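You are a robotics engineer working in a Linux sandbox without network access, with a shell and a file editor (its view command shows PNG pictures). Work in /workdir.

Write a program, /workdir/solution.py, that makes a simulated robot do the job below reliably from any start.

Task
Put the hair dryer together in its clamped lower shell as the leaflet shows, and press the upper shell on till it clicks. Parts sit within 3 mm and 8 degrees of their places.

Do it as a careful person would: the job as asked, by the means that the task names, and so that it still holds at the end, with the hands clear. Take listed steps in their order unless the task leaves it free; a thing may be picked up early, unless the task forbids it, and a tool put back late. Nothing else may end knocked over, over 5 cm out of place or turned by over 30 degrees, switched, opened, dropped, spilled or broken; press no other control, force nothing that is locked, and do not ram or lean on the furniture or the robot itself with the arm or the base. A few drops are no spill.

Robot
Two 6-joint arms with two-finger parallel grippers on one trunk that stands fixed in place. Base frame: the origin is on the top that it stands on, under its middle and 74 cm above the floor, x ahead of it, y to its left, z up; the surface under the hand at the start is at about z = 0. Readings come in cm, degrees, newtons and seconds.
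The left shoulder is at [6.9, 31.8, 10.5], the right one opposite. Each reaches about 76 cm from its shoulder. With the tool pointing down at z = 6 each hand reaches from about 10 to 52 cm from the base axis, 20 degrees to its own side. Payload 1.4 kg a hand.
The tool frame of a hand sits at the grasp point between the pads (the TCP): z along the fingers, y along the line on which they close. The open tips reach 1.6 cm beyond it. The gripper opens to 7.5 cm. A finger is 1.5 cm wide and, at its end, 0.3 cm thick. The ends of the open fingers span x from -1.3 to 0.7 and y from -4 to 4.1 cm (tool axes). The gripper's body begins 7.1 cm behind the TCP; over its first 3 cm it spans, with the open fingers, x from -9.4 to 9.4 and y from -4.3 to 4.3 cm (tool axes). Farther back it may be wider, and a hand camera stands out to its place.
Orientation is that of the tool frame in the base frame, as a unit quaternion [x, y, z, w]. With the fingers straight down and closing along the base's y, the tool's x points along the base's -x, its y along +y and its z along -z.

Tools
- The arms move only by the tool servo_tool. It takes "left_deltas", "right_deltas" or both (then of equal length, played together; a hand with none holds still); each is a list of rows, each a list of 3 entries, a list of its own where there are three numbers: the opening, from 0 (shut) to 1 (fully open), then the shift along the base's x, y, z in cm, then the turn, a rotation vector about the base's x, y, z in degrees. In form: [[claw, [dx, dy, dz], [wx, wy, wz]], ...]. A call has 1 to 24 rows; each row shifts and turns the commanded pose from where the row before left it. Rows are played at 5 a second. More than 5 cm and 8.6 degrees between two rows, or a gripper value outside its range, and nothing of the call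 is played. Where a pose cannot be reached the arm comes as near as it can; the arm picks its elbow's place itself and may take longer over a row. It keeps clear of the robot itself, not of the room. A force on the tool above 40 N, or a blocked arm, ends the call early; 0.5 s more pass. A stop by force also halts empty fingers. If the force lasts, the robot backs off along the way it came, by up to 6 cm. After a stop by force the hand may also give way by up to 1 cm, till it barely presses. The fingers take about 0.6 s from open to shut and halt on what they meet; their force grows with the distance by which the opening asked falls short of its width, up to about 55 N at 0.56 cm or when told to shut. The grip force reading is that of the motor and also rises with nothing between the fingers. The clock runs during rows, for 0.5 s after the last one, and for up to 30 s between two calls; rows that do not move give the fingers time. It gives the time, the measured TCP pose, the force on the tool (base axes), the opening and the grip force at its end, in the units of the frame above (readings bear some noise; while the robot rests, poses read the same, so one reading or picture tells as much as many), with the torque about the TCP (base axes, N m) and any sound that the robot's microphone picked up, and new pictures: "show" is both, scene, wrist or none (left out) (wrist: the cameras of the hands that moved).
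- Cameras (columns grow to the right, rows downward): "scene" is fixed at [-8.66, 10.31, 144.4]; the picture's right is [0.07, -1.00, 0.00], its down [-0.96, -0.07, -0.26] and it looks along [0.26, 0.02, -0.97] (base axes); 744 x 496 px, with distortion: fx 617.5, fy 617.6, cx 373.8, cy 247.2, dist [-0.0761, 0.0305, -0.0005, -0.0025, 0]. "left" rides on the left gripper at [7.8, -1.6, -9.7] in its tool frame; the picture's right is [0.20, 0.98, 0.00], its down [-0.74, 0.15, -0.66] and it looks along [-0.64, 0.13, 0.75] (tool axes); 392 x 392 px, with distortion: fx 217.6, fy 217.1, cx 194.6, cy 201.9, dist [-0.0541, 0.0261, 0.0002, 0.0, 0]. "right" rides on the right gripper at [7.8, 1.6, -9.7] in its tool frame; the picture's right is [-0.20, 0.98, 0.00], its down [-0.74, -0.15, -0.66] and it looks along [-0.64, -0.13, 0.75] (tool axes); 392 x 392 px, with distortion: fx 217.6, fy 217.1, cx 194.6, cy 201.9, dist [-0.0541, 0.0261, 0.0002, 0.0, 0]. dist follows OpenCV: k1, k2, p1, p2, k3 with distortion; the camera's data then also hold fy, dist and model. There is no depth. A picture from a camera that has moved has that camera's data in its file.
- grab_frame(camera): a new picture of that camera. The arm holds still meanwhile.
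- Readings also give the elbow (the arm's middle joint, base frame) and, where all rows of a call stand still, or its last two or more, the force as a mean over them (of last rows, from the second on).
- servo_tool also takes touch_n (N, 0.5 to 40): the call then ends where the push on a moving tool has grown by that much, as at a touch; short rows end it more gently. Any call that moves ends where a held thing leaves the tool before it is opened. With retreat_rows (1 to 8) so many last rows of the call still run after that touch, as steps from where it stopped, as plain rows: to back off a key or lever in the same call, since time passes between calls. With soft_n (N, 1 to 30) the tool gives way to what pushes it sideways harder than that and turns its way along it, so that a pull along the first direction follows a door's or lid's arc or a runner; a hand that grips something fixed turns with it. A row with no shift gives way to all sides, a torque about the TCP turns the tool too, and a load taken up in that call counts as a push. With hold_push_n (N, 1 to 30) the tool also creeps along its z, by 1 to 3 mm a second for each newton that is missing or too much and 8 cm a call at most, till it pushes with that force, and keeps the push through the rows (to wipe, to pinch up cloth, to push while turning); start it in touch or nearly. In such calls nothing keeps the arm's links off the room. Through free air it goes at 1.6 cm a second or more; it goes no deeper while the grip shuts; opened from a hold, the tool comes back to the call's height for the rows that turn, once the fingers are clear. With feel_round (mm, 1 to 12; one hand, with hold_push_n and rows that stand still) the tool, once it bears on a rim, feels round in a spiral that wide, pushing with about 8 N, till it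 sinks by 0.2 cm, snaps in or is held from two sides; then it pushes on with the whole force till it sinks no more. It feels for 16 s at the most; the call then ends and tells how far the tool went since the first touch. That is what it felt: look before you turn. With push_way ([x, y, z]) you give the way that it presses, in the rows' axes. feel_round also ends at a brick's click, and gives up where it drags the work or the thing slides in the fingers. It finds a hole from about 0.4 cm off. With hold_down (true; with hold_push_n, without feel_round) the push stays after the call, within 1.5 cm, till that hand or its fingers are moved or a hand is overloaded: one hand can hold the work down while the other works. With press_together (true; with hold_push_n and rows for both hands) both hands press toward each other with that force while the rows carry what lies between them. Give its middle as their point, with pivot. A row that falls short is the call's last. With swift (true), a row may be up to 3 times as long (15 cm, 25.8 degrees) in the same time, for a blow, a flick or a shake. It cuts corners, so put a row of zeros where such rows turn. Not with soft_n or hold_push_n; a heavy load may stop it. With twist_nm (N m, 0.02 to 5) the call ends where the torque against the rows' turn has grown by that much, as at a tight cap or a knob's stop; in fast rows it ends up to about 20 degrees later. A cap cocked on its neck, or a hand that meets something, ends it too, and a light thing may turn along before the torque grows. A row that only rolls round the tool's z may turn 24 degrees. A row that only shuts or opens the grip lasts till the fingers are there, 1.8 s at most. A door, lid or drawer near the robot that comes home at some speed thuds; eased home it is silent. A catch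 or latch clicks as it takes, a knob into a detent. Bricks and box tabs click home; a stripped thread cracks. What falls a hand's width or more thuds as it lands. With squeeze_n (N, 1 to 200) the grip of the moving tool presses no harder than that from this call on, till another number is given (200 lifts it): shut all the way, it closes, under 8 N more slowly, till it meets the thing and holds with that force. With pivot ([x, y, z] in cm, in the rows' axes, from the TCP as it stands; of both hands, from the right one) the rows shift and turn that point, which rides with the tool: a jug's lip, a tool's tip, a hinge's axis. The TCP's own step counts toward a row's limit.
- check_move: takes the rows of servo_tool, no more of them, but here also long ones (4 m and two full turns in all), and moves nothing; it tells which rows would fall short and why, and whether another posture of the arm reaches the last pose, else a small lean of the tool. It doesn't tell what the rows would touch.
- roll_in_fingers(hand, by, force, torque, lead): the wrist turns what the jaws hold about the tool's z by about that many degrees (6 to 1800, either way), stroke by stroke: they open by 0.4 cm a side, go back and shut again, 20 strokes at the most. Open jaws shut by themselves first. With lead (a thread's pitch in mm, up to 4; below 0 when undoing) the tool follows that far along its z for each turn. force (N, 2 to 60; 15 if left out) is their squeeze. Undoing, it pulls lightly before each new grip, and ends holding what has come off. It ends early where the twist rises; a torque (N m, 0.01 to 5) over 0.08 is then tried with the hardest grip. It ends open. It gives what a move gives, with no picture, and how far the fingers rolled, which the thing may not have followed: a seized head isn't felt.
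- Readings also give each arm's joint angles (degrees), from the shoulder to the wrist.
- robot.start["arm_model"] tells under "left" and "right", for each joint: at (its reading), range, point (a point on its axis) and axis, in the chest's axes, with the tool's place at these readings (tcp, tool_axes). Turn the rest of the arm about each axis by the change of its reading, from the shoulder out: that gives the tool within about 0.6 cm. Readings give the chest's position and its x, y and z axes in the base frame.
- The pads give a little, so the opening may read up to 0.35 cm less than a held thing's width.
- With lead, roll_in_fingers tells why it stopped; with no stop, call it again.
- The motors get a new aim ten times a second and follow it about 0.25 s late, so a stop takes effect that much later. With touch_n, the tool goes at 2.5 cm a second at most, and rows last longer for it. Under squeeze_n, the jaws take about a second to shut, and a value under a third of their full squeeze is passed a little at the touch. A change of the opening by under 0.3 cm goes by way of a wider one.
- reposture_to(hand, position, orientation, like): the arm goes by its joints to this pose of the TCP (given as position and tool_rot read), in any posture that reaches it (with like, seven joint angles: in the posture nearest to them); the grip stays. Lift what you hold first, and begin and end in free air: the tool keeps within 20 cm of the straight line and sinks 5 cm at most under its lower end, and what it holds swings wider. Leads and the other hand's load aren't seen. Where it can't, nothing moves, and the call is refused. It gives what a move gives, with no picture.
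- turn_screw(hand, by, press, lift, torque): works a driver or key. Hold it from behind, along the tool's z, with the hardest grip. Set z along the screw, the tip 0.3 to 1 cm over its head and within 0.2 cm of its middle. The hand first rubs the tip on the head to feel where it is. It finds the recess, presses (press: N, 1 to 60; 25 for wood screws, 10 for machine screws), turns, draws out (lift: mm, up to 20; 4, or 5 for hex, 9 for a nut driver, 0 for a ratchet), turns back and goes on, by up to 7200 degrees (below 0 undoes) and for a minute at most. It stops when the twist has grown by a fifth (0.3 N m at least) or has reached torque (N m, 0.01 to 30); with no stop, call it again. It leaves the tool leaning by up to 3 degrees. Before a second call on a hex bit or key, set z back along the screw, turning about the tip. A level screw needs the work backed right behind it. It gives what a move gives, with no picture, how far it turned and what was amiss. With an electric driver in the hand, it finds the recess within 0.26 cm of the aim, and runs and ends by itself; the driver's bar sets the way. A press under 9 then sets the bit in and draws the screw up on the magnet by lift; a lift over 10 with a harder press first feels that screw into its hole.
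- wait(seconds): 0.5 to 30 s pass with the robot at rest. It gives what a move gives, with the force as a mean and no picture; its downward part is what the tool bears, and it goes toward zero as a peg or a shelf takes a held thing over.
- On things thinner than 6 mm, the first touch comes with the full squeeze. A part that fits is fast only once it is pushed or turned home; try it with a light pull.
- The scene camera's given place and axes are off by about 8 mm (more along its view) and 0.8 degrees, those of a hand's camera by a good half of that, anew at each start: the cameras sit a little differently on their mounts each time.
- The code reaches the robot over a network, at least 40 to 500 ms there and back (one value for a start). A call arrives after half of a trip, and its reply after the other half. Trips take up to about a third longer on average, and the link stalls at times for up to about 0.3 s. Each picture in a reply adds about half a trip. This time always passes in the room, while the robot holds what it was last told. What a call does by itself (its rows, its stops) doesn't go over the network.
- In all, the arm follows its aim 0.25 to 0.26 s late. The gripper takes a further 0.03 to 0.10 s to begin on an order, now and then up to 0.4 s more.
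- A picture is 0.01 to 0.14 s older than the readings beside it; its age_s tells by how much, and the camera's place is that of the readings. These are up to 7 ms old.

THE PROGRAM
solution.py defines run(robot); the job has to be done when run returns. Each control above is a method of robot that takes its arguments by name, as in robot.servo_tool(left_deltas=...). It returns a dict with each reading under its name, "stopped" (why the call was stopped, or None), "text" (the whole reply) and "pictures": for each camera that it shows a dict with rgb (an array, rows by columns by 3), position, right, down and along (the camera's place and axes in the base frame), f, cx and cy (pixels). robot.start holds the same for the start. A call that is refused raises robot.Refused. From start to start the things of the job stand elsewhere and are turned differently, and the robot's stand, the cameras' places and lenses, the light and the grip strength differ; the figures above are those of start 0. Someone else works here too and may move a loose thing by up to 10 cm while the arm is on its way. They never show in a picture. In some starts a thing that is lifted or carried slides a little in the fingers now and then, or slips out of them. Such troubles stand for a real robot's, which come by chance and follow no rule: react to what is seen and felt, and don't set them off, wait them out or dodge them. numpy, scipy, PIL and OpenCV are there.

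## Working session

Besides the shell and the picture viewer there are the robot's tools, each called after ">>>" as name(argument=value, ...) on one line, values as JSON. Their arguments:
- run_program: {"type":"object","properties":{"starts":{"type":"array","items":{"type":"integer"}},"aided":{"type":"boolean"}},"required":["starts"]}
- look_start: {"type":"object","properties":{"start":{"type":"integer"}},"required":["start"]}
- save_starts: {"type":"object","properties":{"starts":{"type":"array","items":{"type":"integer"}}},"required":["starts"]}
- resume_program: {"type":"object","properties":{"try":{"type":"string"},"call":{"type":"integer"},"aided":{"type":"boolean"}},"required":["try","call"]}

Start 0 reads:
t: 0.0
left_position: [18.79, 62.82, 11.22]
left_tool_rot: [-0.003, 1.0, 0.004, -0.003]
left_force: [0.7, 0.4, -0.7]
left_torque: [0.03, 0.0, 0.01]
left_opening: 7.5
left_grasp_force: 0.0
left_joint angles: [-62.2, 21.7, 0.0, 81.6, 76.5, 90.5, -61.8]
left_elbow: [11.67, 40.15, 34.86]
right_position: [39.7, -29.61, 12.07]
right_tool_rot: [0.001, 1.0, 0.004, -0.015]
right_force: [0.3, -0.2, -0.1]
right_torque: [-0.04, 0.02, -0.01]
right_opening: 7.47
right_grasp_force: 0.0
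right_joint angles: [0.4, 26.2, 0.0, 73.5, 82.0, 89.6, 0.5]
right_elbow: [19.66, -29.8, 34.01]
chest position: [0.0, 0.01, 10.52]
chest axes: [[1.0, 0.0, 0.0], [0.0, 1.0, 0.0], [0.0, 0.0, 1.0]]
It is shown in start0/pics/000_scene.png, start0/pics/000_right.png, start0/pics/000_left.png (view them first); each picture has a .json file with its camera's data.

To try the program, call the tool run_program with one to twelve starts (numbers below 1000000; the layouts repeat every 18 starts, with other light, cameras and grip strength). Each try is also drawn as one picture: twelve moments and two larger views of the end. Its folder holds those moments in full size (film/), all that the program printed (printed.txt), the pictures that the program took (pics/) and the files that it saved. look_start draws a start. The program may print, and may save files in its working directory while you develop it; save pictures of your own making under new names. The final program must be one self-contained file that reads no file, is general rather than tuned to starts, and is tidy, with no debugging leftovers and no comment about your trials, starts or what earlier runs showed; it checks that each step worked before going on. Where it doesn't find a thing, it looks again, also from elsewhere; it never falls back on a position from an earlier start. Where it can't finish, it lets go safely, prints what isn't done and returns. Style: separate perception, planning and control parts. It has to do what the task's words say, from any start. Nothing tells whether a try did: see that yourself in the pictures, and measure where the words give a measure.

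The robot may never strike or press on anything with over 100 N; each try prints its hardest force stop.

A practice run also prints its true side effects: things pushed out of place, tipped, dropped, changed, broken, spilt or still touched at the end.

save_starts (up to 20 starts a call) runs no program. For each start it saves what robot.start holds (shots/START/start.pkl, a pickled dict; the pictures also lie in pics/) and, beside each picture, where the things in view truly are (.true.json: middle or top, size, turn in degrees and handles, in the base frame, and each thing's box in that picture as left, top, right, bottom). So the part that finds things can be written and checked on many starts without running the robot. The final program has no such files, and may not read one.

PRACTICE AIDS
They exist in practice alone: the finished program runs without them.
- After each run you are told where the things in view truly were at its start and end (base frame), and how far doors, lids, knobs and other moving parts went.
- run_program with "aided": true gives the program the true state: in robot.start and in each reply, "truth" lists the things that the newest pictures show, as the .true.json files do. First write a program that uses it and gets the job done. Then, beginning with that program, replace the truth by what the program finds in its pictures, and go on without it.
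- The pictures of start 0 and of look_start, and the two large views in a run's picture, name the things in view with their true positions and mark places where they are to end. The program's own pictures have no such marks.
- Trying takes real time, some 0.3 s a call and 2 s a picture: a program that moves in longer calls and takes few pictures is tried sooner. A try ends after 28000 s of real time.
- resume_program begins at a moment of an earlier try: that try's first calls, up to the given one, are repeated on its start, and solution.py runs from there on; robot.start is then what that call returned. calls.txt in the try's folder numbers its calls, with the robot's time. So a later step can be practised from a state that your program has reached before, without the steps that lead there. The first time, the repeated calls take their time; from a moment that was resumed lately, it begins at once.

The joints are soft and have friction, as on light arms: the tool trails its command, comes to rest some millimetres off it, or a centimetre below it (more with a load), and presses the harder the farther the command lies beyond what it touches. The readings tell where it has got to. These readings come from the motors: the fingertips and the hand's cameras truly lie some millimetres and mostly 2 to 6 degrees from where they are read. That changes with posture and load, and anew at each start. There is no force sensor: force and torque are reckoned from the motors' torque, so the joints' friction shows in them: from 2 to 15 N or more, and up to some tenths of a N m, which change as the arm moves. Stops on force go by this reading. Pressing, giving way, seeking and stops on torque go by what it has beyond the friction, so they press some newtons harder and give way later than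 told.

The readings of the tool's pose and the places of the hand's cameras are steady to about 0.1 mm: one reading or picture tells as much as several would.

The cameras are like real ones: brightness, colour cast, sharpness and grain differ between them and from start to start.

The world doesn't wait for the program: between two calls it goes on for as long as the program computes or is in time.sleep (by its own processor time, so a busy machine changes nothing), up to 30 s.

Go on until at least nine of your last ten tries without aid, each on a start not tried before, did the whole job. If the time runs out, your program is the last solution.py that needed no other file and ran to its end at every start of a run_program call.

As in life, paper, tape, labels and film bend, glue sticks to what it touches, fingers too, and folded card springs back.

```bash
cd /workdir; ls -laR . | head -50; for f in start0/pics/*.json; do echo $f; cat $f; echo; done; nproc; free -g; python3 -V; python3 -c "import cv2, scipy, numpy; print(cv2.__version__, scipy.__version__, numpy.__version__)"
```

```text
.:
total 16
drwxr-xr-x  4 agent agent 4096 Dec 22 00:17 .
drwxr-xr-x 22 root  root  4096 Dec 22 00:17 ..
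drwxr-xr-x  2 agent agent 4096 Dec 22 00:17 pics
drwxr-xr-x  3 agent agent 4096 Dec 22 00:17 start0

./pics:
total 8
drwxr-xr-x 2 agent agent 4096 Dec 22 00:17 .
drwxr-xr-x 4 agent agent 4096 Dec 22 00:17 ..

./start0:
total 12
drwxr-xr-x 3 agent agent 4096 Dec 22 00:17 .
drwxr-xr-x 4 agent agent 4096 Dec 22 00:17 ..
drwxr-xr-x 2 agent agent 4096 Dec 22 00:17 pics

./start0/pics:
total 808
drwxr-xr-x 2 agent agent   4096 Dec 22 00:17 .
drwxr-xr-x 3 agent agent   4096 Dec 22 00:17 ..
-rw-r--r-- 1 agent agent    268 Jan  1  1970 000_left.json
-rw-r--r-- 1 agent agent 172794 Jan  1  1970 000_left.png
-rw-r--r-- 1 agent agent    267 Jan  1  1970 000_right.json
-rw-r--r-- 1 agent agent 167980 Jan  1  1970 000_right.png
-rw-r--r-- 1 agent agent    274 Jan  1  1970 000_scene.json
-rw-r--r-- 1 agent agent 458597 Jan  1  1970 000_scene.png
start0/pics/000_left.json
{"position": [11.08, 61.09, 20.83], "right": [-0.2087, 0.978, 0.0079], "down": [0.7404, 0.1528, 0.6546], "along": [0.6389, 0.1424, -0.756], "f": 217.6, "cx": 194.6, "cy": 201.9, "fy": 217.1, "dist": [-0.0541, 0.0261, 0.0002, 0.0, 0], "model": "radial", "age_s": 0.029}
start0/pics/000_right.json
{"position": [32.2, -28.05, 21.96], "right": [0.2043, 0.9789, 0.002], "down": [0.7567, -0.1593, 0.634], "along": [0.621, -0.128, -0.7732], "f": 217.6, "cx": 194.6, "cy": 201.9, "fy": 217.1, "dist": [-0.0541, 0.0261, 0.0002, 0.0, 0], "model": "radial", "age_s": 0.026}
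start0/pics/000_scene.json
{"position": [-8.66, 10.31, 144.4], "right": [0.0684, -0.9977, 0.0], "down": [-0.964, -0.0661, -0.2575], "along": [0.2569, 0.0176, -0.9663], "f": 617.5, "cx": 373.8, "cy": 247.2, "fy": 617.6, "dist": [-0.0761, 0.0305, -0.0005, -0.0025, 0], "model": "radial", "age_s": 0.024}
2
               total        used        free      shared  buff/cache   available
Mem:               3           0           3           0           0           3
Swap:              0           0           0
Python 3.13.15
4.12.0 1.16.1 2.3.5
```

View /workdir/start0/pics/000_scene.png

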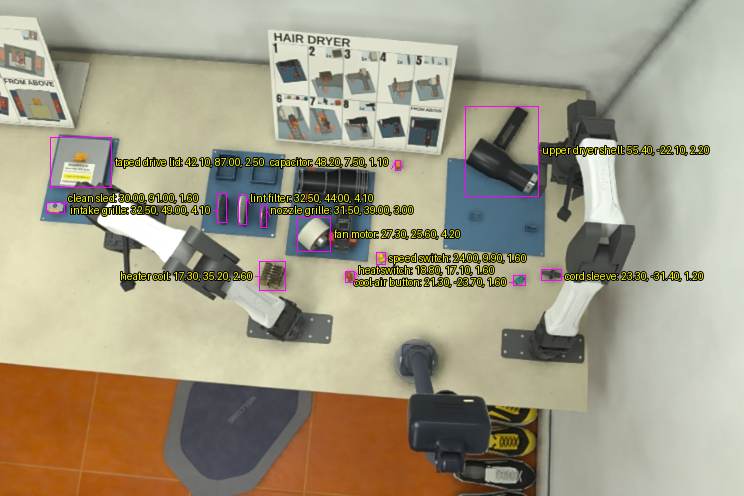

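View /workdir/start0/pics/000_right.png

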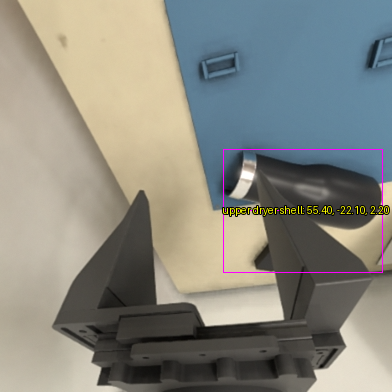

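View /workdir/start0/pics/000_left.png

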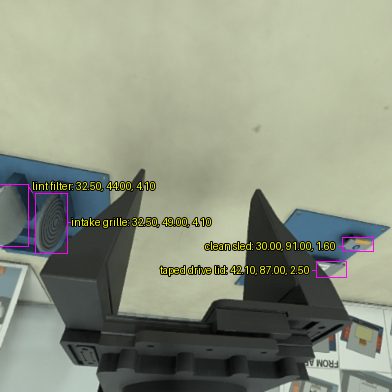

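>>> save_starts(starts=[0,1,2,3,4,5,6,7,8,9,10,11,12,13,14,15,16,17])

```text
shots/0: start.pkl, pics/000_scene.true.json, pics/000_right.true.json, pics/000_left.true.json
shots/1: start.pkl, pics/000_scene.true.json, pics/000_right.true.json, pics/000_left.true.json
shots/2: start.pkl, pics/000_scene.true.json, pics/000_right.true.json, pics/000_left.true.json
shots/3: start.pkl, pics/000_scene.true.json, pics/000_right.true.json, pics/000_left.true.json
shots/4: start.pkl, pics/000_scene.true.json, pics/000_right.true.json, pics/000_left.true.json
shots/5: start.pkl, pics/000_scene.true.json, pics/000_right.true.json, pics/000_left.true.json
shots/6: start.pkl, pics/000_scene.true.json, pics/000_right.true.json, pics/000_left.true.json
shots/7: start.pkl, pics/000_scene.true.json, pics/000_right.true.json, pics/000_left.true.json
shots/8: start.pkl, pics/000_scene.true.json, pics/000_right.true.json, pics/000_left.true.json
shots/9: start.pkl, pics/000_scene.true.json, pics/000_right.true.json, pics/000_left.true.json
shots/10: start.pkl, pics/000_scene.true.json, pics/000_right.true.json, pics/000_left.true.json
shots/11: start.pkl, pics/000_scene.true.json, pics/000_right.true.json, pics/000_left.true.json
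shots/12: start.pkl, pics/000_scene.true.json, pics/000_right.true.json, pics/000_left.true.json
shots/13: start.pkl, pics/000_scene.true.json, pics/000_right.true.json, pics/000_left.true.json
shots/14: start.pkl, pics/000_scene.true.json, pics/000_right.true.json, pics/000_left.true.json
shots/15: start.pkl, pics/000_scene.true.json, pics/000_right.true.json, pics/000_left.true.json
shots/16: start.pkl, pics/000_scene.true.json, pics/000_right.true.json, pics/000_left.true.json
shots/17: start.pkl, pics/000_scene.true.json, pics/000_right.true.json, pics/000_left.true.json
```

>>> look_start(start=1)

```text
t: 0.0
left_position: [18.72, 62.83, 11.29]
left_tool_rot: [-0.003, 1.0, 0.004, -0.003]
left_force: [-0.5, 0.4, -0.5]
left_torque: [0.02, 0.01, -0.01]
left_opening: 7.5
left_grasp_force: 0.1
left_joint angles: [-62.2, 21.7, 0.0, 81.5, 76.6, 90.6, -61.9]
left_elbow: [11.59, 40.17, 34.9]
right_position: [39.77, -29.62, 12.08]
right_tool_rot: [0.001, 1.0, 0.003, -0.013]
right_force: [-0.2, 0.0, -0.3]
right_torque: [-0.01, -0.03, -0.01]
right_opening: 7.48
right_grasp_force: 0.1
right_joint angles: [0.4, 26.2, 0.0, 73.5, 81.8, 89.7, 0.6]
right_elbow: [19.52, -29.67, 34.26]
chest position: [0.01, 0.0, 10.5]
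chest axes: [[1.0, 0.0, 0.0], [0.0, 1.0, 0.0], [0.0, 0.0, 1.0]]
pictures: runs/002_start1/pics/000_scene.png, runs/002_start1/pics/000_right.png, runs/002_start1/pics/000_left.png
```

```bash
cd /workdir; ls -R shots/0 runs; cat shots/0/pics/000_scene.true.json; echo; python3 -c "
import pickle
d=pickle.load(open('shots/0/start.pkl','rb'))
for k,v in d.items():
    if k=='pictures':
        for c,p in v.items():
            print(c,{kk:(vv if kk!='rgb' else vv.shape) for kk,vv in p.items()})
    else: print(k,':',v)
"
```

```text
runs:
002_start1

runs/002_start1:
pics

runs/002_start1/pics:
000_left.json
000_left.png
000_right.json
000_right.png
000_scene.json
000_scene.png

shots/0:
pics
start.pkl

shots/0/pics:
000_left.json
000_left.png
000_left.true.json
000_right.json
000_right.png
000_right.true.json
000_scene.json
000_scene.png
000_scene.true.json
{"time_s": 0.0, "things": [{"name": "nozzle grille", "centre": [31.5, 39.0, 3.0], "size": [0.4, 5.2, 5.2], "yaw": -90.0, "tilt": 0, "foot_top_z": [0.4, 5.6], "box": [260, 205, 266, 227]}, {"name": "lint filter", "centre": [32.5, 44.0, 4.1], "size": [0.4, 7.2, 7.2], "yaw": -90.0, "tilt": 0, "foot_top_z": [0.5, 7.7], "box": [238, 195, 246, 224]}, {"name": "intake grille", "centre": [32.5, 49.0, 4.1], "size": [0.4, 7.2, 7.2], "yaw": -90.0, "tilt": 0, "foot_top_z": [0.5, 7.7], "box": [217, 193, 226, 222]}, {"name": "heater coil", "centre": [17.3, 35.2, 2.6], "size": [5.4, 5.2, 5.2], "yaw": 167.0, "tilt": 0, "foot_top_z": [0.0, 5.2], "box": [259, 261, 285, 290]}, {"name": "fan motor", "centre": [27.3, 25.6, 4.2], "size": [5.4, 7.2, 7.2], "yaw": 53.0, "tilt": 0, "foot_top_z": [0.6, 7.8], "box": [297, 217, 330, 251]}, {"name": "cool-air button", "centre": [21.3, -23.7, 1.6], "size": [2.2, 1.4, 3.1], "yaw": -49.0, "tilt": 0,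 "foot_top_z": [0.0, 3.1], "box": [513, 275, 525, 285]}, {"name": "heat switch", "centre": [18.8, 17.1, 1.6], "size": [2.2, 1.4, 3.1], "yaw": 27.0, "tilt": 0, "foot_top_z": [0.0, 3.1], "box": [345, 271, 354, 282]}, {"name": "speed switch", "centre": [24.0, 9.9, 1.6], "size": [2.2, 1.4, 3.1], "yaw": 33.0, "tilt": 0, "foot_top_z": [0.0, 3.1], "box": [376, 252, 385, 264]}, {"name": "capacitor", "centre": [48.2, 7.5, 1.1], "size": [1.8, 1.1, 2.1], "yaw": -162.0, "tilt": 0, "foot_top_z": [0.0, 2.1], "box": [395, 160, 400, 170]}, {"name": "cord sleeve", "centre": [23.3, -31.4, 1.2], "size": [2.2, 4.6, 2.4], "yaw": 174.0, "tilt": 0, "foot_top_z": [0.0, 2.4], "box": [541, 269, 561, 280]}, {"name": "upper dryer shell", "centre": [55.4, -22.1, 2.2], "size": [17.4, 20.5, 3.9], "yaw": 62.0, "tilt": 1, "foot_top_z": [0.0, 4.4], "box": [465, 106, 538, 196]}, {"name": "clean sled", "centre": [30.0, 91.0, 1.6], "size": [4.2, 2.4, 0.6], "yaw": -90.0, "tilt": 0, "foot_top_z": [1.3, 1.9], "box": [46, 202, 64, 213]}, {"name": "taped drive lid", "centre": [42.1, 87.0, 2.5], "size": [13.2, 13.0, 2.3], "yaw": -90.0, "tilt": 0, "foot_top_z": [1.3, 3.6], "box": [50, 137, 111, 187]}]}
stopped : None
text : t: 0.0
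left_position: [18.79, 62.82, 11.22]
left_tool_rot: [-0.003, 1.0, 0.004, -0.003]
left_force: [0.7, 0.4, -0.7]
left_torque: [0.03, 0.0, 0.01]
left_opening: 7.5
left_grasp_force: 0.0
left_joint angles: [-62.2, 21.7, 0.0, 81.6, 76.5, 90.5, -61.8]
left_elbow: [11.67, 40.15, 34.86]
right_position: [39.7, -29.61, 12.07]
right_tool_rot: [0.001, 1.0, 0.004, -0.015]
right_force: [0.3, -0.2, -0.1]
right_torque: [-0.04, 0.02, -0.01]
right_opening: 7.47
right_grasp_force: 0.0
right_joint angles: [0.4, 26.2, 0.0, 73.5, 82.0, 89.6, 0.5]
right_elbow: [19.66, -29.8, 34.01]
chest position: [0.0, 0.01, 10.52]
chest axes: [[1.0, 0.0, 0.0], [0.0, 1.0, 0.0], [0.0, 0.0, 1.0]]
t : 0.0
left_position : [18.79, 62.82, 11.22]
left_tool_rot : [-0.003, 1.0, 0.004, -0.003]
left_force : [0.7, 0.4, -0.7]
left_torque : [0.03, 0.0, 0.01]
left_opening : 7.5
left_grasp_force : 0.0
left_joint angles : [-62.2, 21.7, 0.0, 81.6, 76.5, 90.5, -61.8]
left_elbow : [11.67, 40.15, 34.86]
right_position : [39.7, -29.61, 12.07]
right_tool_rot : [0.001, 1.0, 0.004, -0.015]
right_force : [0.3, -0.2, -0.1]
right_torque : [-0.04, 0.02, -0.01]
right_opening : 7.47
right_grasp_force : 0.0
right_joint angles : [0.4, 26.2, 0.0, 73.5, 82.0, 89.6, 0.5]
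right_elbow : [19.66, -29.8, 34.01]
chest position : [0.0, 0.01, 10.52]
chest axes : [[1.0, 0.0, 0.0], [0.0, 1.0, 0.0], [0.0, 0.0, 1.0]]
scene {'position': array([ -8.66,  10.31, 144.4 ]), 'right': array([ 0.0684, -0.9977,  0.    ]), 'down': array([-0.964 , -0.0661, -0.2575]), 'along': array([ 0.2569,  0.0176, -0.9663]), 'f': 617.5, 'cx': 373.8, 'cy': 247.2, 'fy': 617.6, 'dist': array([-0.0761,  0.0305, -0.0005, -0.0025,  0.    ]), 'model': 'radial', 'age_s': 0.024, 'rgb': (496, 744, 3)}
right {'position': array([ 32.2 , -28.05,  21.96]), 'right': array([0.2043, 0.9789, 0.002 ]), 'down': array([ 0.7567, -0.1593,  0.634 ]), 'along': array([ 0.621 , -0.128 , -0.7732]), 'f': 217.6, 'cx': 194.6, 'cy': 201.9, 'fy': 217.1, 'dist': array([-0.0541,  0.0261,  0.0002,  0.    ,  0.    ]), 'model': 'radial', 'age_s': 0.026, 'rgb': (392, 392, 3)}
left {'position': array([11.08, 61.09, 20.83]), 'right': array([-0.2087,  0.978 ,  0.0079]), 'down': array([0.7404, 0.1528, 0.6546]), 'along': array([ 0.6389,  0.1424, -0.756 ]), 'f': 217.6, 'cx': 194.6, 'cy': 201.9, 'fy': 217.1, 'dist': array([-0.0541,  0.0261,  0.0002,  0.    ,  0.    ]), 'model': 'radial', 'age_s': 0.029, 'rgb': (392, 392, 3)}
arm_model : {'left': {'at': [-62.15, 21.68, 0.0, 81.63, 76.53, 90.47, -61.84], 'range': [[-148.0, 173.0], [-88.0, 118.0], [0.0, 0.0], [2.0, 175.0], [-88.0, 88.0], [2.0, 178.0], [-118.0, 118.0]], 'point': [[6.0, 30.0, -4.09], [6.94, 31.77, 0.0], [6.94, 31.77, 0.0], [11.49, 40.39, 24.54], [23.27, 62.69, 24.73], [25.13, 66.21, 17.34], [23.26, 62.74, 13.8]], 'axis': [[0.0, 0.0, -1.0], [-0.8842, 0.4671, 0.0], [0.0, 0.0, 0.0], [-0.8842, 0.4671, 0.0], [-0.8842, 0.4671, 0.0], [0.4671, 0.8842, 0.0028], [0.006, -0.0064, 1.0]], 'slides': [False, False, False, False, False, False, False], 'tcp': [18.78, 62.8, 0.73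], 'tool_axes': [[-1.0, -0.0054, 0.0059], [-0.0054, 1.0, 0.0064], [-0.006, 0.0064, -1.0]]}, 'right': {'at': [0.41, 26.22, 0.0, 73.51, 81.99, 89.6, 0.51], 'range': [[-148.0, 173.0], [-88.0, 118.0], [0.0, 0.0], [2.0, 175.0], [-88.0, 88.0], [2.0, 178.0], [-118.0, 118.0]], 'point': [[6.0, -30.0, -4.09], [8.0, -29.98, 0.0], [8.0, -29.98, 0.0], [19.66, -29.9, 23.69], [44.82, -29.72, 25.46], [48.55, -29.7, 17.95], [44.5, -29.7, 14.54]], 'axis': [[0.0, 0.0, 1.0], [-0.0071, 1.0, 0.0], [0.0, 0.0, 0.0], [-0.0071, 1.0, 0.0], [-0.0071, 1.0, 0.0], [-0.9995, -0.0071, 0.03], [-0.03, 0.0067, -0.9995]], 'slides': [False, False, False, False, False, False, False], 'tcp': [39.71, -29.61, 1.57], 'tool_axes': [[-0.9996, 0.0017, 0.03], [0.0019, 1.0, 0.0066], [-0.03, 0.0067, -0.9995]]}}
```

View /workdir/shots/0/pics/000_scene.png

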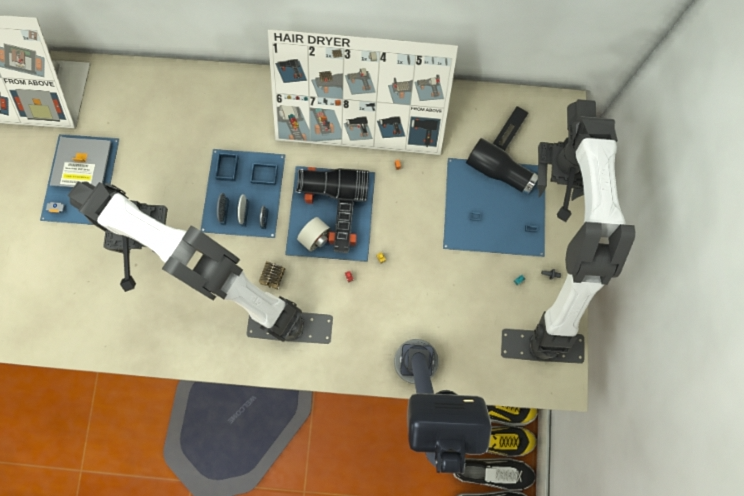

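View /workdir/runs/002_start1/pics/000_scene.png

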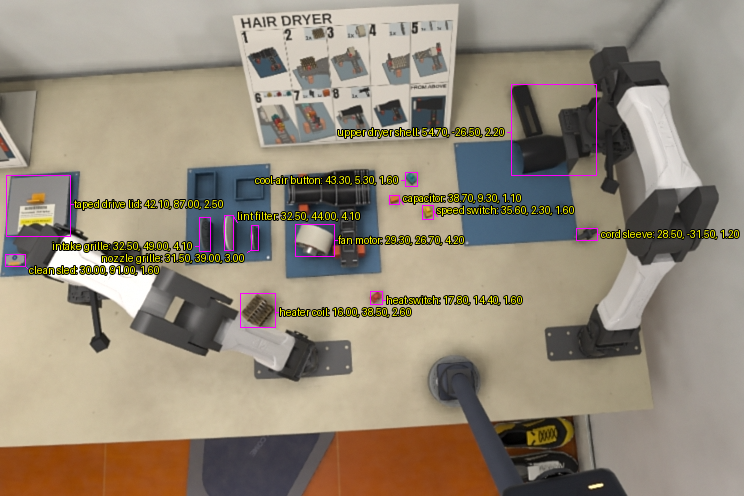

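```bash
cd /workdir; mkdir -p tmp; python3 -c "
import json,pickle
rows={}
for s in range(18):
    d=json.load(open(f'shots/{s}/pics/000_scene.true.json'))
    for t in d['things']:
        rows.setdefault(t['name'],[]).append((s,t['centre'],t['yaw'],t['tilt'],t['size']))
for n,r in rows.items():
    print(n, r[0][4])
    for x in r: print('   ',x[:4], x[4] if x[4]!=r[0][4] else '')
for s in range(18):
    d=pickle.load(open(f'shots/{s}/start.pkl','rb'))
    p=d['pictures']['scene']; print(s,p['position'],p['along'],p['f'],p['rgb'].shape,d['left_position'],d['right_position'], d['pictures']['left']['f'], d['pictures']['left']['rgb'].shape)
"
python3 -c "
from PIL import Image
im=Image.open('runs/002_start1/pics/000_scene.png').crop((225,0,470,160)).resize((1470,960),Image.LANCZOS); im.save('tmp/leaf.png')
W=Image.new('RGB',(744*3,496*3))
for k in range(2):
  for i in range(9):
    W.paste(Image.open(f'shots/{k*9+i}/pics/000_scene.png'),((i%3)*744,(i//3)*496))
  W.save(f'tmp/all{k}.png')
"
```

```text
nozzle grille [0.4, 5.2, 5.2]
    (0, [31.5, 39.0, 3.0], -90.0, 0) 
    (1, [31.5, 39.0, 3.0], -90.0, 0) 
    (2, [26.5, 34.0, 3.0], -90.0, 0) 
    (3, [31.5, 29.0, 3.0], -90.0, 0) 
    (4, [31.5, 39.0, 3.0], -90.0, 0) 
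    (5, [31.5, 39.0, 3.0], -90.0, 0) 
    (6, [31.5, 39.0, 3.0], -90.0, 0) 
    (7, [26.5, 34.0, 3.0], -90.0, 0) 
    (8, [31.5, 39.0, 3.0], -90.0, 0) 
    (9, [21.0, 1.5, 3.0], 0.0, 0) 
    (10, [26.5, 44.0, 3.0], -90.0, 0) 
    (11, [26.5, 44.0, 3.0], -90.0, 0) 
    (12, [31.5, 39.0, 3.0], -90.0, 0) 
    (13, [26.5, 29.0, 3.0], -90.0, 0) 
    (14, [31.5, 39.0, 3.0], -90.0, 0) 
    (15, [31.5, 39.0, 3.0], -90.0, 0) 
    (16, [26.5, 34.0, 3.0], -90.0, 0) 
    (17, [31.5, 39.0, 3.0], -90.0, 0) 
lint filter [0.4, 7.2, 7.2]
    (0, [32.5, 44.0, 4.1], -90.0, 0) 
    (1, [32.5, 44.0, 4.1], -90.0, 0) 
    (2, [27.5, 39.0, 4.1], -90.0, 0) 
    (3, [32.5, 34.0, 4.1], -90.0, 0) 
    (4, [32.5, 44.0, 4.1], -90.0, 0) 
    (5, [32.5, 44.0, 4.1], -90.0, 0) 
    (6, [32.5, 44.0, 4.1], -90.0, 0) 
    (7, [27.5, 39.0, 4.1], -90.0, 0) 
    (8, [32.5, 44.0, 4.1], -90.0, 0) 
    (9, [16.0, 2.5, 4.1], 0.0, 0) 
    (10, [27.5, 49.0, 4.1], -90.0, 0) 
    (11, [27.5, 49.0, 4.1], -90.0, 0) 
    (12, [32.5, 44.0, 4.1], -90.0, 0) 
    (13, [27.5, 34.0, 4.1], -90.0, 0) 
    (14, [32.5, 44.0, 4.1], -90.0, 0) 
    (15, [32.5, 44.0, 4.1], -90.0, 0) 
    (16, [27.5, 39.0, 4.1], -90.0, 0) 
    (17, [32.5, 44.0, 4.1], -90.0, 0) 
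intake grille [0.4, 7.2, 7.2]
    (0, [32.5, 49.0, 4.1], -90.0, 0) 
    (1, [32.5, 49.0, 4.1], -90.0, 0) 
    (2, [27.5, 44.0, 4.1], -90.0, 0) 
    (3, [32.5, 39.0, 4.1], -90.0, 0) 
    (4, [32.5, 49.0, 4.1], -90.0, 0) 
    (5, [32.5, 49.0, 4.1], -90.0, 0) 
    (6, [32.5, 49.0, 4.1], -90.0, 0) 
    (8, [32.5, 49.0, 4.1], -90.0, 0) 
    (9, [11.0, 2.5, 4.1], 0.0, 0) 
    (10, [27.5, 54.0, 4.1], -90.0, 0) 
    (11, [27.5, 54.0, 4.1], -90.0, 0) 
    (12, [32.5, 49.0, 4.1], -90.0, 0) 
    (13, [27.5, 39.0, 4.1], -90.0, 0) 
    (14, [32.5, 49.0, 4.1], -90.0, 0) 
    (15, [32.5, 49.0, 4.1], -90.0, 0) 
    (17, [32.5, 49.0, 4.1], -90.0, 0) 
heater coil [5.4, 5.2, 5.2]
    (0, [17.3, 35.2, 2.6], 167.0, 0) 
    (1, [16.0, 38.5, 2.6], 138.0, 0) 
    (2, [34.1, 50.8, 2.8], 93.0, 4) 
    (3, [58.8, 39.3, 2.6], -152.0, 0) 
    (4, [44.3, 62.3, 2.6], -125.0, 0) 
    (5, [20.8, 58.3, 2.6], -60.0, 0) 
    (6, [32.6, 26.6, 3.2], 177.0, 0) 
    (7, [23.6, 23.6, 3.2], 8.0, 0) 
    (8, [57.9, 52.5, 2.6], -144.0, 0) 
    (9, [16.4, 22.8, 2.6], 65.0, 0) 
    (10, [12.1, 46.7, 2.6], -170.0, 0) 
    (11, [21.1, 62.9, 2.6], -4.0, 0) 
    (12, [55.7, 49.1, 2.6], -82.0, 0) 
    (13, [28.3, 15.4, 3.2], 124.0, 0) 
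    (14, [31.4, 33.6, 3.1], -63.0, 11) 
    (15, [50.0, 18.5, 2.6], 64.0, 66) 
    (16, [23.5, 23.8, 3.2], -132.0, 0) 
    (17, [47.0, 5.3, 2.6], -129.0, 0) 
fan motor [5.4, 7.2, 7.2]
    (0, [27.3, 25.6, 4.2], 53.0, 0) 
    (1, [29.3, 26.7, 4.2], -23.0, 0) 
    (2, [15.1, 17.9, 3.6], 154.0, 0) 
    (3, [35.1, 48.3, 3.6], -72.0, 0) 
    (4, [23.9, 55.7, 3.6], -176.0, 0) 
    (5, [59.2, 54.9, 3.6], 96.0, 0) 
    (6, [44.7, 56.8, 3.6], 40.0, 0) 
    (7, [26.1, 55.4, 3.6], -74.0, 0) 
    (8, [16.2, 24.5, 3.6], -25.0, 0) 
    (9, [23.1, -13.4, 3.6], 96.0, 0) 
    (10, [30.1, 64.2, 3.6], -117.0, 0) 
    (11, [31.7, 67.5, 3.6], -96.0, 0) 
    (12, [44.0, 50.6, 4.1], -90.0, 0) 
    (13, [17.0, 44.0, 3.6], -65.0, 0) 
    (14, [46.8, 62.0, 3.6], -112.0, 0) 
    (15, [25.9, 58.7, 3.6], -161.0, 0) 
    (16, [16.5, 48.6, 3.6], 1.0, 0) 
    (17, [27.3, 27.3, 4.2], -107.0, 0) 
cool-air button [2.2, 1.4, 3.1]
    (0, [21.3, -23.7, 1.6], -49.0, 0) 
    (1, [43.3, 5.3, 1.6], -141.0, 0) 
    (2, [29.4, 2.5, 1.6], 125.0, 0) 
    (3, [40.9, 1.4, 1.6], 32.0, 0) 
    (4, [8.2, 8.2, 1.6], 179.0, 0) 
    (5, [28.4, 6.9, 1.6], 131.0, 0) 
    (6, [32.4, -36.4, 1.6], -142.0, 0) 
    (7, [17.2, 1.5, 1.6], 151.0, 0) 
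    (8, [18.6, 5.1, 1.6], -31.0, 0) 
    (9, [59.3, -17.2, 1.6], -42.0, 0) 
    (10, [20.2, 15.9, 1.6], 132.0, 0) 
    (11, [33.2, 4.7, 1.6], 65.0, 0) 
    (12, [34.1, 7.8, 1.6], -17.0, 0) 
    (13, [16.7, -22.4, 1.6], 71.0, 0) 
    (14, [36.7, 1.8, 1.6], -44.0, 0) 
    (15, [17.3, -8.5, 1.6], 38.0, 0) 
    (16, [18.9, -27.6, 1.6], 151.0, 0) 
heat switch [2.2, 1.4, 3.1]
    (0, [18.8, 17.1, 1.6], 27.0, 0) 
    (1, [17.8, 14.4, 1.6], 125.0, 0) 
    (2, [37.5, 1.3, 1.6], -99.0, 0) 
    (3, [15.3, -42.5, 1.6], 168.0, 0) 
    (4, [19.1, 1.1, 1.6], 45.0, 0) 
    (5, [28.5, -30.7, 1.7], 138.0, 11) 
    (6, [18.3, 21.6, 1.6], -144.0, 0) 
    (7, [26.2, -37.7, 1.6], -163.0, 0) 
    (8, [49.1, 8.4, 1.6], -74.0, 0) 
    (9, [44.9, -14.9, 1.6], -133.0, 0) 
    (10, [24.3, 4.3, 1.6], 63.0, 0) 
    (11, [37.1, 4.7, 1.6], 8.0, 0) 
    (12, [40.2, 9.4, 1.6], 33.0, 0) 
    (13, [15.5, -1.3, 1.6], 173.0, 0) 
    (14, [22.5, -26.0, 1.6], -40.0, 0) 
    (15, [45.1, -13.8, 1.9], -101.0, 0) 
    (16, [22.7, 3.0, 1.6], -21.0, 0) 
    (17, [35.0, 8.1, 1.6], -57.0, 0) 
speed switch [2.2, 1.4, 3.1]
    (0, [24.0, 9.9, 1.6], 33.0, 0) 
    (1, [35.6, 2.3, 1.6], 19.0, 0) 
    (2, [7.7, -2.1, 1.6], -122.0, 0) 
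    (3, [55.0, -13.9, 1.6], 51.0, 0) 
    (4, [55.8, -15.6, 1.6], -6.0, 0) 
    (5, [41.1, 9.6, 1.6], -124.0, 0) 
    (6, [27.5, -34.2, 1.6], -160.0, 0) 
    (7, [19.7, -11.7, 1.6], 179.0, 0) 
    (9, [55.3, 0.0, 1.6], 4.0, 0) 
    (10, [40.7, 8.8, 1.6], 62.0, 0) 
    (11, [44.7, 28.4, 1.6], -129.0, 0) 
    (12, [43.8, 4.7, 1.6], -107.0, 0) 
    (13, [16.0, -27.3, 1.6], -41.0, 0) 
    (14, [47.5, -1.0, 1.6], -2.0, 0) 
    (17, [15.6, 3.8, 1.6], 124.0, 0) 
capacitor [1.8, 1.1, 2.1]
    (0, [48.2, 7.5, 1.1], -162.0, 0) 
    (1, [38.7, 9.3, 1.1], -75.0, 0) 
    (2, [24.9, -26.1, 1.4], 141.0, 0) 
    (3, [44.6, -6.9, 1.1], -20.0, 0) 
    (4, [40.7, 2.9, 1.1], -29.0, 0) 
    (5, [31.2, 25.9, 1.7], -91.0, 0) 
    (6, [37.9, 7.6, 1.1], -71.0, 0) 
    (7, [43.3, -34.8, 1.4], -82.0, 0) 
    (8, [27.7, -33.2, 1.1], 134.0, 0) 
    (9, [62.3, 9.7, 1.1], 115.0, 0) 
    (10, [31.9, -23.8, 1.4], -20.0, 0) 
    (11, [31.9, -16.8, 1.4], -101.0, 0) 
    (12, [18.2, 12.5, 1.1], -29.0, 0) 
    (13, [41.3, -37.6, 1.4], 94.0, 0) 
    (14, [38.7, 10.0, 1.1], 148.0, 0) 
    (15, [26.3, -16.4, 1.1], -69.0, 0) 
    (16, [40.8, 4.7, 1.1], -28.0, 0) 
cord sleeve [2.2, 4.6, 2.4]
    (0, [23.3, -31.4, 1.2], 174.0, 0) 
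    (1, [28.5, -31.5, 1.2], -160.0, 0) 
    (2, [11.9, -12.8, 1.2], 119.0, 0) 
    (3, [41.4, -44.9, 1.2], -86.0, 0) 
    (4, [32.7, -32.7, 1.2], -83.0, 0) 
    (5, [15.2, -17.3, 1.2], -29.0, 0) 
    (6, [15.8, -29.0, 1.2], 107.0, 0) 
    (7, [35.3, 2.0, 1.2], -66.0, 0) 
    (8, [23.8, -14.3, 1.2], 134.0, 0) 
    (9, [56.5, 17.9, 1.2], 39.0, 0) 
    (10, [16.8, -20.2, 1.2], 153.0, 0) 
    (11, [31.6, 10.4, 1.2], -153.0, 0) 
    (12, [18.2, -14.8, 1.2], 160.0, 0) 
    (13, [15.7, -35.0, 1.2], -141.0, 0) 
    (14, [42.2, -36.5, 1.2], 63.0, 0) 
    (15, [25.0, 3.4, 1.2], -118.0, 0) 
    (17, [23.0, -21.0, 1.2], 148.0, 0) 
upper dryer shell [17.4, 20.5, 3.9]
    (0, [55.4, -22.1, 2.2], 62.0, 1) 
    (1, [54.7, -26.5, 2.2], 99.0, 0) 
    (2, [45.9, -28.6, 2.2], 92.0, 0) 
    (3, [40.1, -25.5, 2.2], -90.0, 0) 
    (4, [40.1, -15.5, 2.2], -90.0, 0) 
    (5, [41.1, -16.6, 2.2], -89.0, 0) 
    (6, [51.7, -19.1, 2.2], -4.0, 2) 
    (7, [48.7, -19.4, 2.2], -95.0, 1) 
    (8, [49.0, -21.7, 2.2], 15.0, 0) 
    (9, [84.9, 15.0, 2.2], 136.0, 0) 
    (10, [54.6, -13.0, 2.1], 99.0, 1) 
    (11, [51.3, -12.5, 2.1], -74.0, 1) 
    (12, [50.2, -17.8, 2.3], -3.0, 2) 
    (13, [35.1, -25.5, 2.2], -90.0, 0) 
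    (14, [52.6, -19.5, 2.2], 79.0, 0) 
    (15, [51.2, -29.4, 2.2], 94.0, 0) 
    (16, [35.1, -20.5, 2.2], -90.0, 0) 
    (17, [57.2, -24.4, 1.9], -34.0, 0) 
clean sled [4.2, 2.4, 0.6]
    (0, [30.0, 91.0, 1.6], -90.0, 0) 
    (1, [30.0, 91.0, 1.6], -90.0, 0) 
    (4, [30.0, 91.0, 1.6], -90.0, 0) 
    (5, [30.0, 91.0, 1.6], -90.0, 0) 
    (6, [30.0, 91.0, 1.6], -90.0, 0) 
    (11, [25.0, 96.0, 1.6], -90.0, 0) 
    (12, [30.0, 91.0, 1.6], -90.0, 0) 
    (14, [30.0, 91.0, 1.6], -90.0, 0) 
taped drive lid [13.2, 13.0, 2.3]
    (0, [42.1, 87.0, 2.5], -90.0, 0) 
    (1, [42.1, 87.0, 2.5], -90.0, 0) 
    (4, [42.1, 87.0, 2.5], -90.0, 0) 
    (5, [42.1, 87.0, 2.5], -90.0, 0) 
    (6, [42.1, 87.0, 2.5], -90.0, 0) 
    (8, [42.1, 87.0, 2.5], -90.0, 0) 
    (11, [37.1, 92.0, 2.5], -90.0, 0) 
    (12, [42.1, 87.0, 2.5], -90.0, 0) 
    (14, [42.1, 87.0, 2.5], -90.0, 0) 
leaflet [42.0, 19.3, 26.5]
    (2, [54.0, 15.3, 13.3], -96.0, 0) 
    (3, [60.4, 10.7, 13.3], -91.0, 0) 
    (7, [56.0, 15.7, 13.3], -88.0, 0) 
    (9, [43.3, 33.8, 13.3], -3.0, 0) 
    (10, [57.5, 23.4, 13.3], -91.0, 0) 
    (13, [55.9, 19.4, 13.3], -94.0, 0) 
    (15, [62.4, 17.0, 13.3], -90.0, 0) 
    (16, [56.8, 11.8, 13.3], -87.0, 0) 
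    (17, [62.6, 18.2, 13.3], -90.0, 0) 
0 [ -8.66  10.31 144.4 ] [ 0.2569  0.0176 -0.9663] 617.5 (496, 744, 3) [18.79, 62.82, 11.22] [39.7, -29.61, 12.07] 217.6 (392, 392, 3)
1 [  1.02  14.99 113.19] [ 0.2261 -0.013  -0.974 ] 549.7 (496, 744, 3) [18.72, 62.83, 11.29] [39.77, -29.62, 12.08] 217.6 (392, 392, 3)
2 [-17.21 121.87  55.48] [ 0.3446 -0.869  -0.3551] 617.5 (496, 744, 3) [39.44, 29.57, 11.52] [39.72, -29.57, 12.06] 217.6 (392, 392, 3)
3 [-1.42 98.35 42.01] [ 0.4284 -0.8395 -0.3341] 617.5 (496, 744, 3) [39.56, 29.59, 11.46] [39.67, -29.61, 12.07] 217.6 (392, 392, 3)
4 [-1.1000e-01  2.2820e+01  1.1632e+02] [ 0.2419 -0.0349 -0.9697] 617.5 (496, 744, 3) [18.89, 62.85, 11.31] [39.78, -29.58, 12.06] 217.6 (392, 392, 3)
5 [ -3.42  14.79 109.67] [ 0.3034 -0.0392 -0.9521] 566.8 (496, 744, 3) [18.93, 62.75, 11.27] [39.84, -29.66, 12.05] 217.6 (392, 392, 3)
6 [  2.02  18.17 114.94] [ 0.2091 -0.0213 -0.9777] 566.9 (496, 744, 3) [18.8, 62.84, 11.37] [39.72, -29.67, 12.17] 217.6 (392, 392, 3)
7 [-7.93  1.64 63.12] [ 0.6132  0.1248 -0.78  ] 332.8 (496, 744, 3) [39.68, 29.58, 11.79] [39.48, -29.68, 12.35] 217.6 (392, 392, 3)
8 [  9.09 106.27  37.62] [ 0.3477 -0.8933 -0.2848] 617.5 (496, 744, 3) [19.14, 52.88, 11.55] [39.61, -29.62, 12.21] 217.6 (392, 392, 3)
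9 [ 59.36 -27.74 114.66] [-0.131   0.2392 -0.9621] 568.7 (496, 744, 3) [38.76, 22.09, 12.73] [39.73, -29.6, 12.56] 217.6 (392, 392, 3)
10 [-15.81 135.97  47.49] [ 0.3391 -0.8881 -0.3102] 617.5 (496, 744, 3) [39.68, 29.58, 12.73] [39.72, -29.61, 12.56] 217.6 (392, 392, 3)
11 [  2.54   9.52 109.48] [ 0.2215  0.0808 -0.9718] 547.1 (496, 744, 3) [18.85, 62.76, 11.08] [39.81, -29.66, 12.69] 217.6 (392, 392, 3)
12 [  0.15  16.24 109.51] [ 0.223  -0.0233 -0.9746] 577.5 (496, 744, 3) [18.78, 62.82, 11.31] [39.78, -29.6, 12.1] 217.6 (392, 392, 3)
13 [ -8.98 -20.41 107.15] [ 0.3007  0.1869 -0.9352] 535.6 (496, 744, 3) [39.69, 29.55, 11.52] [39.78, -29.56, 12.06] 217.6 (392, 392, 3)
14 [ -3.68  21.15 114.13] [ 0.2985 -0.082  -0.9509] 541.2 (496, 744, 3) [18.92, 62.83, 11.21] [39.78, -29.63, 12.05] 217.6 (392, 392, 3)
15 [-58.57 121.86 117.53] [ 0.4869 -0.6196 -0.6156] 617.5 (496, 744, 3) [39.77, 29.62, 11.55] [39.68, -29.61, 12.12] 217.6 (392, 392, 3)
16 [  4.18 -15.11 107.56] [ 0.1661  0.2273 -0.9596] 562.8 (496, 744, 3) [39.63, 29.59, 11.34] [39.85, -29.61, 12.0] 217.6 (392, 392, 3)
17 [-38.4  125.56 115.4 ] [ 0.3783 -0.6728 -0.6358] 617.5 (496, 744, 3) [39.56, 29.56, 11.47] [39.74, -29.63, 12.05] 217.6 (392, 392, 3)
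```

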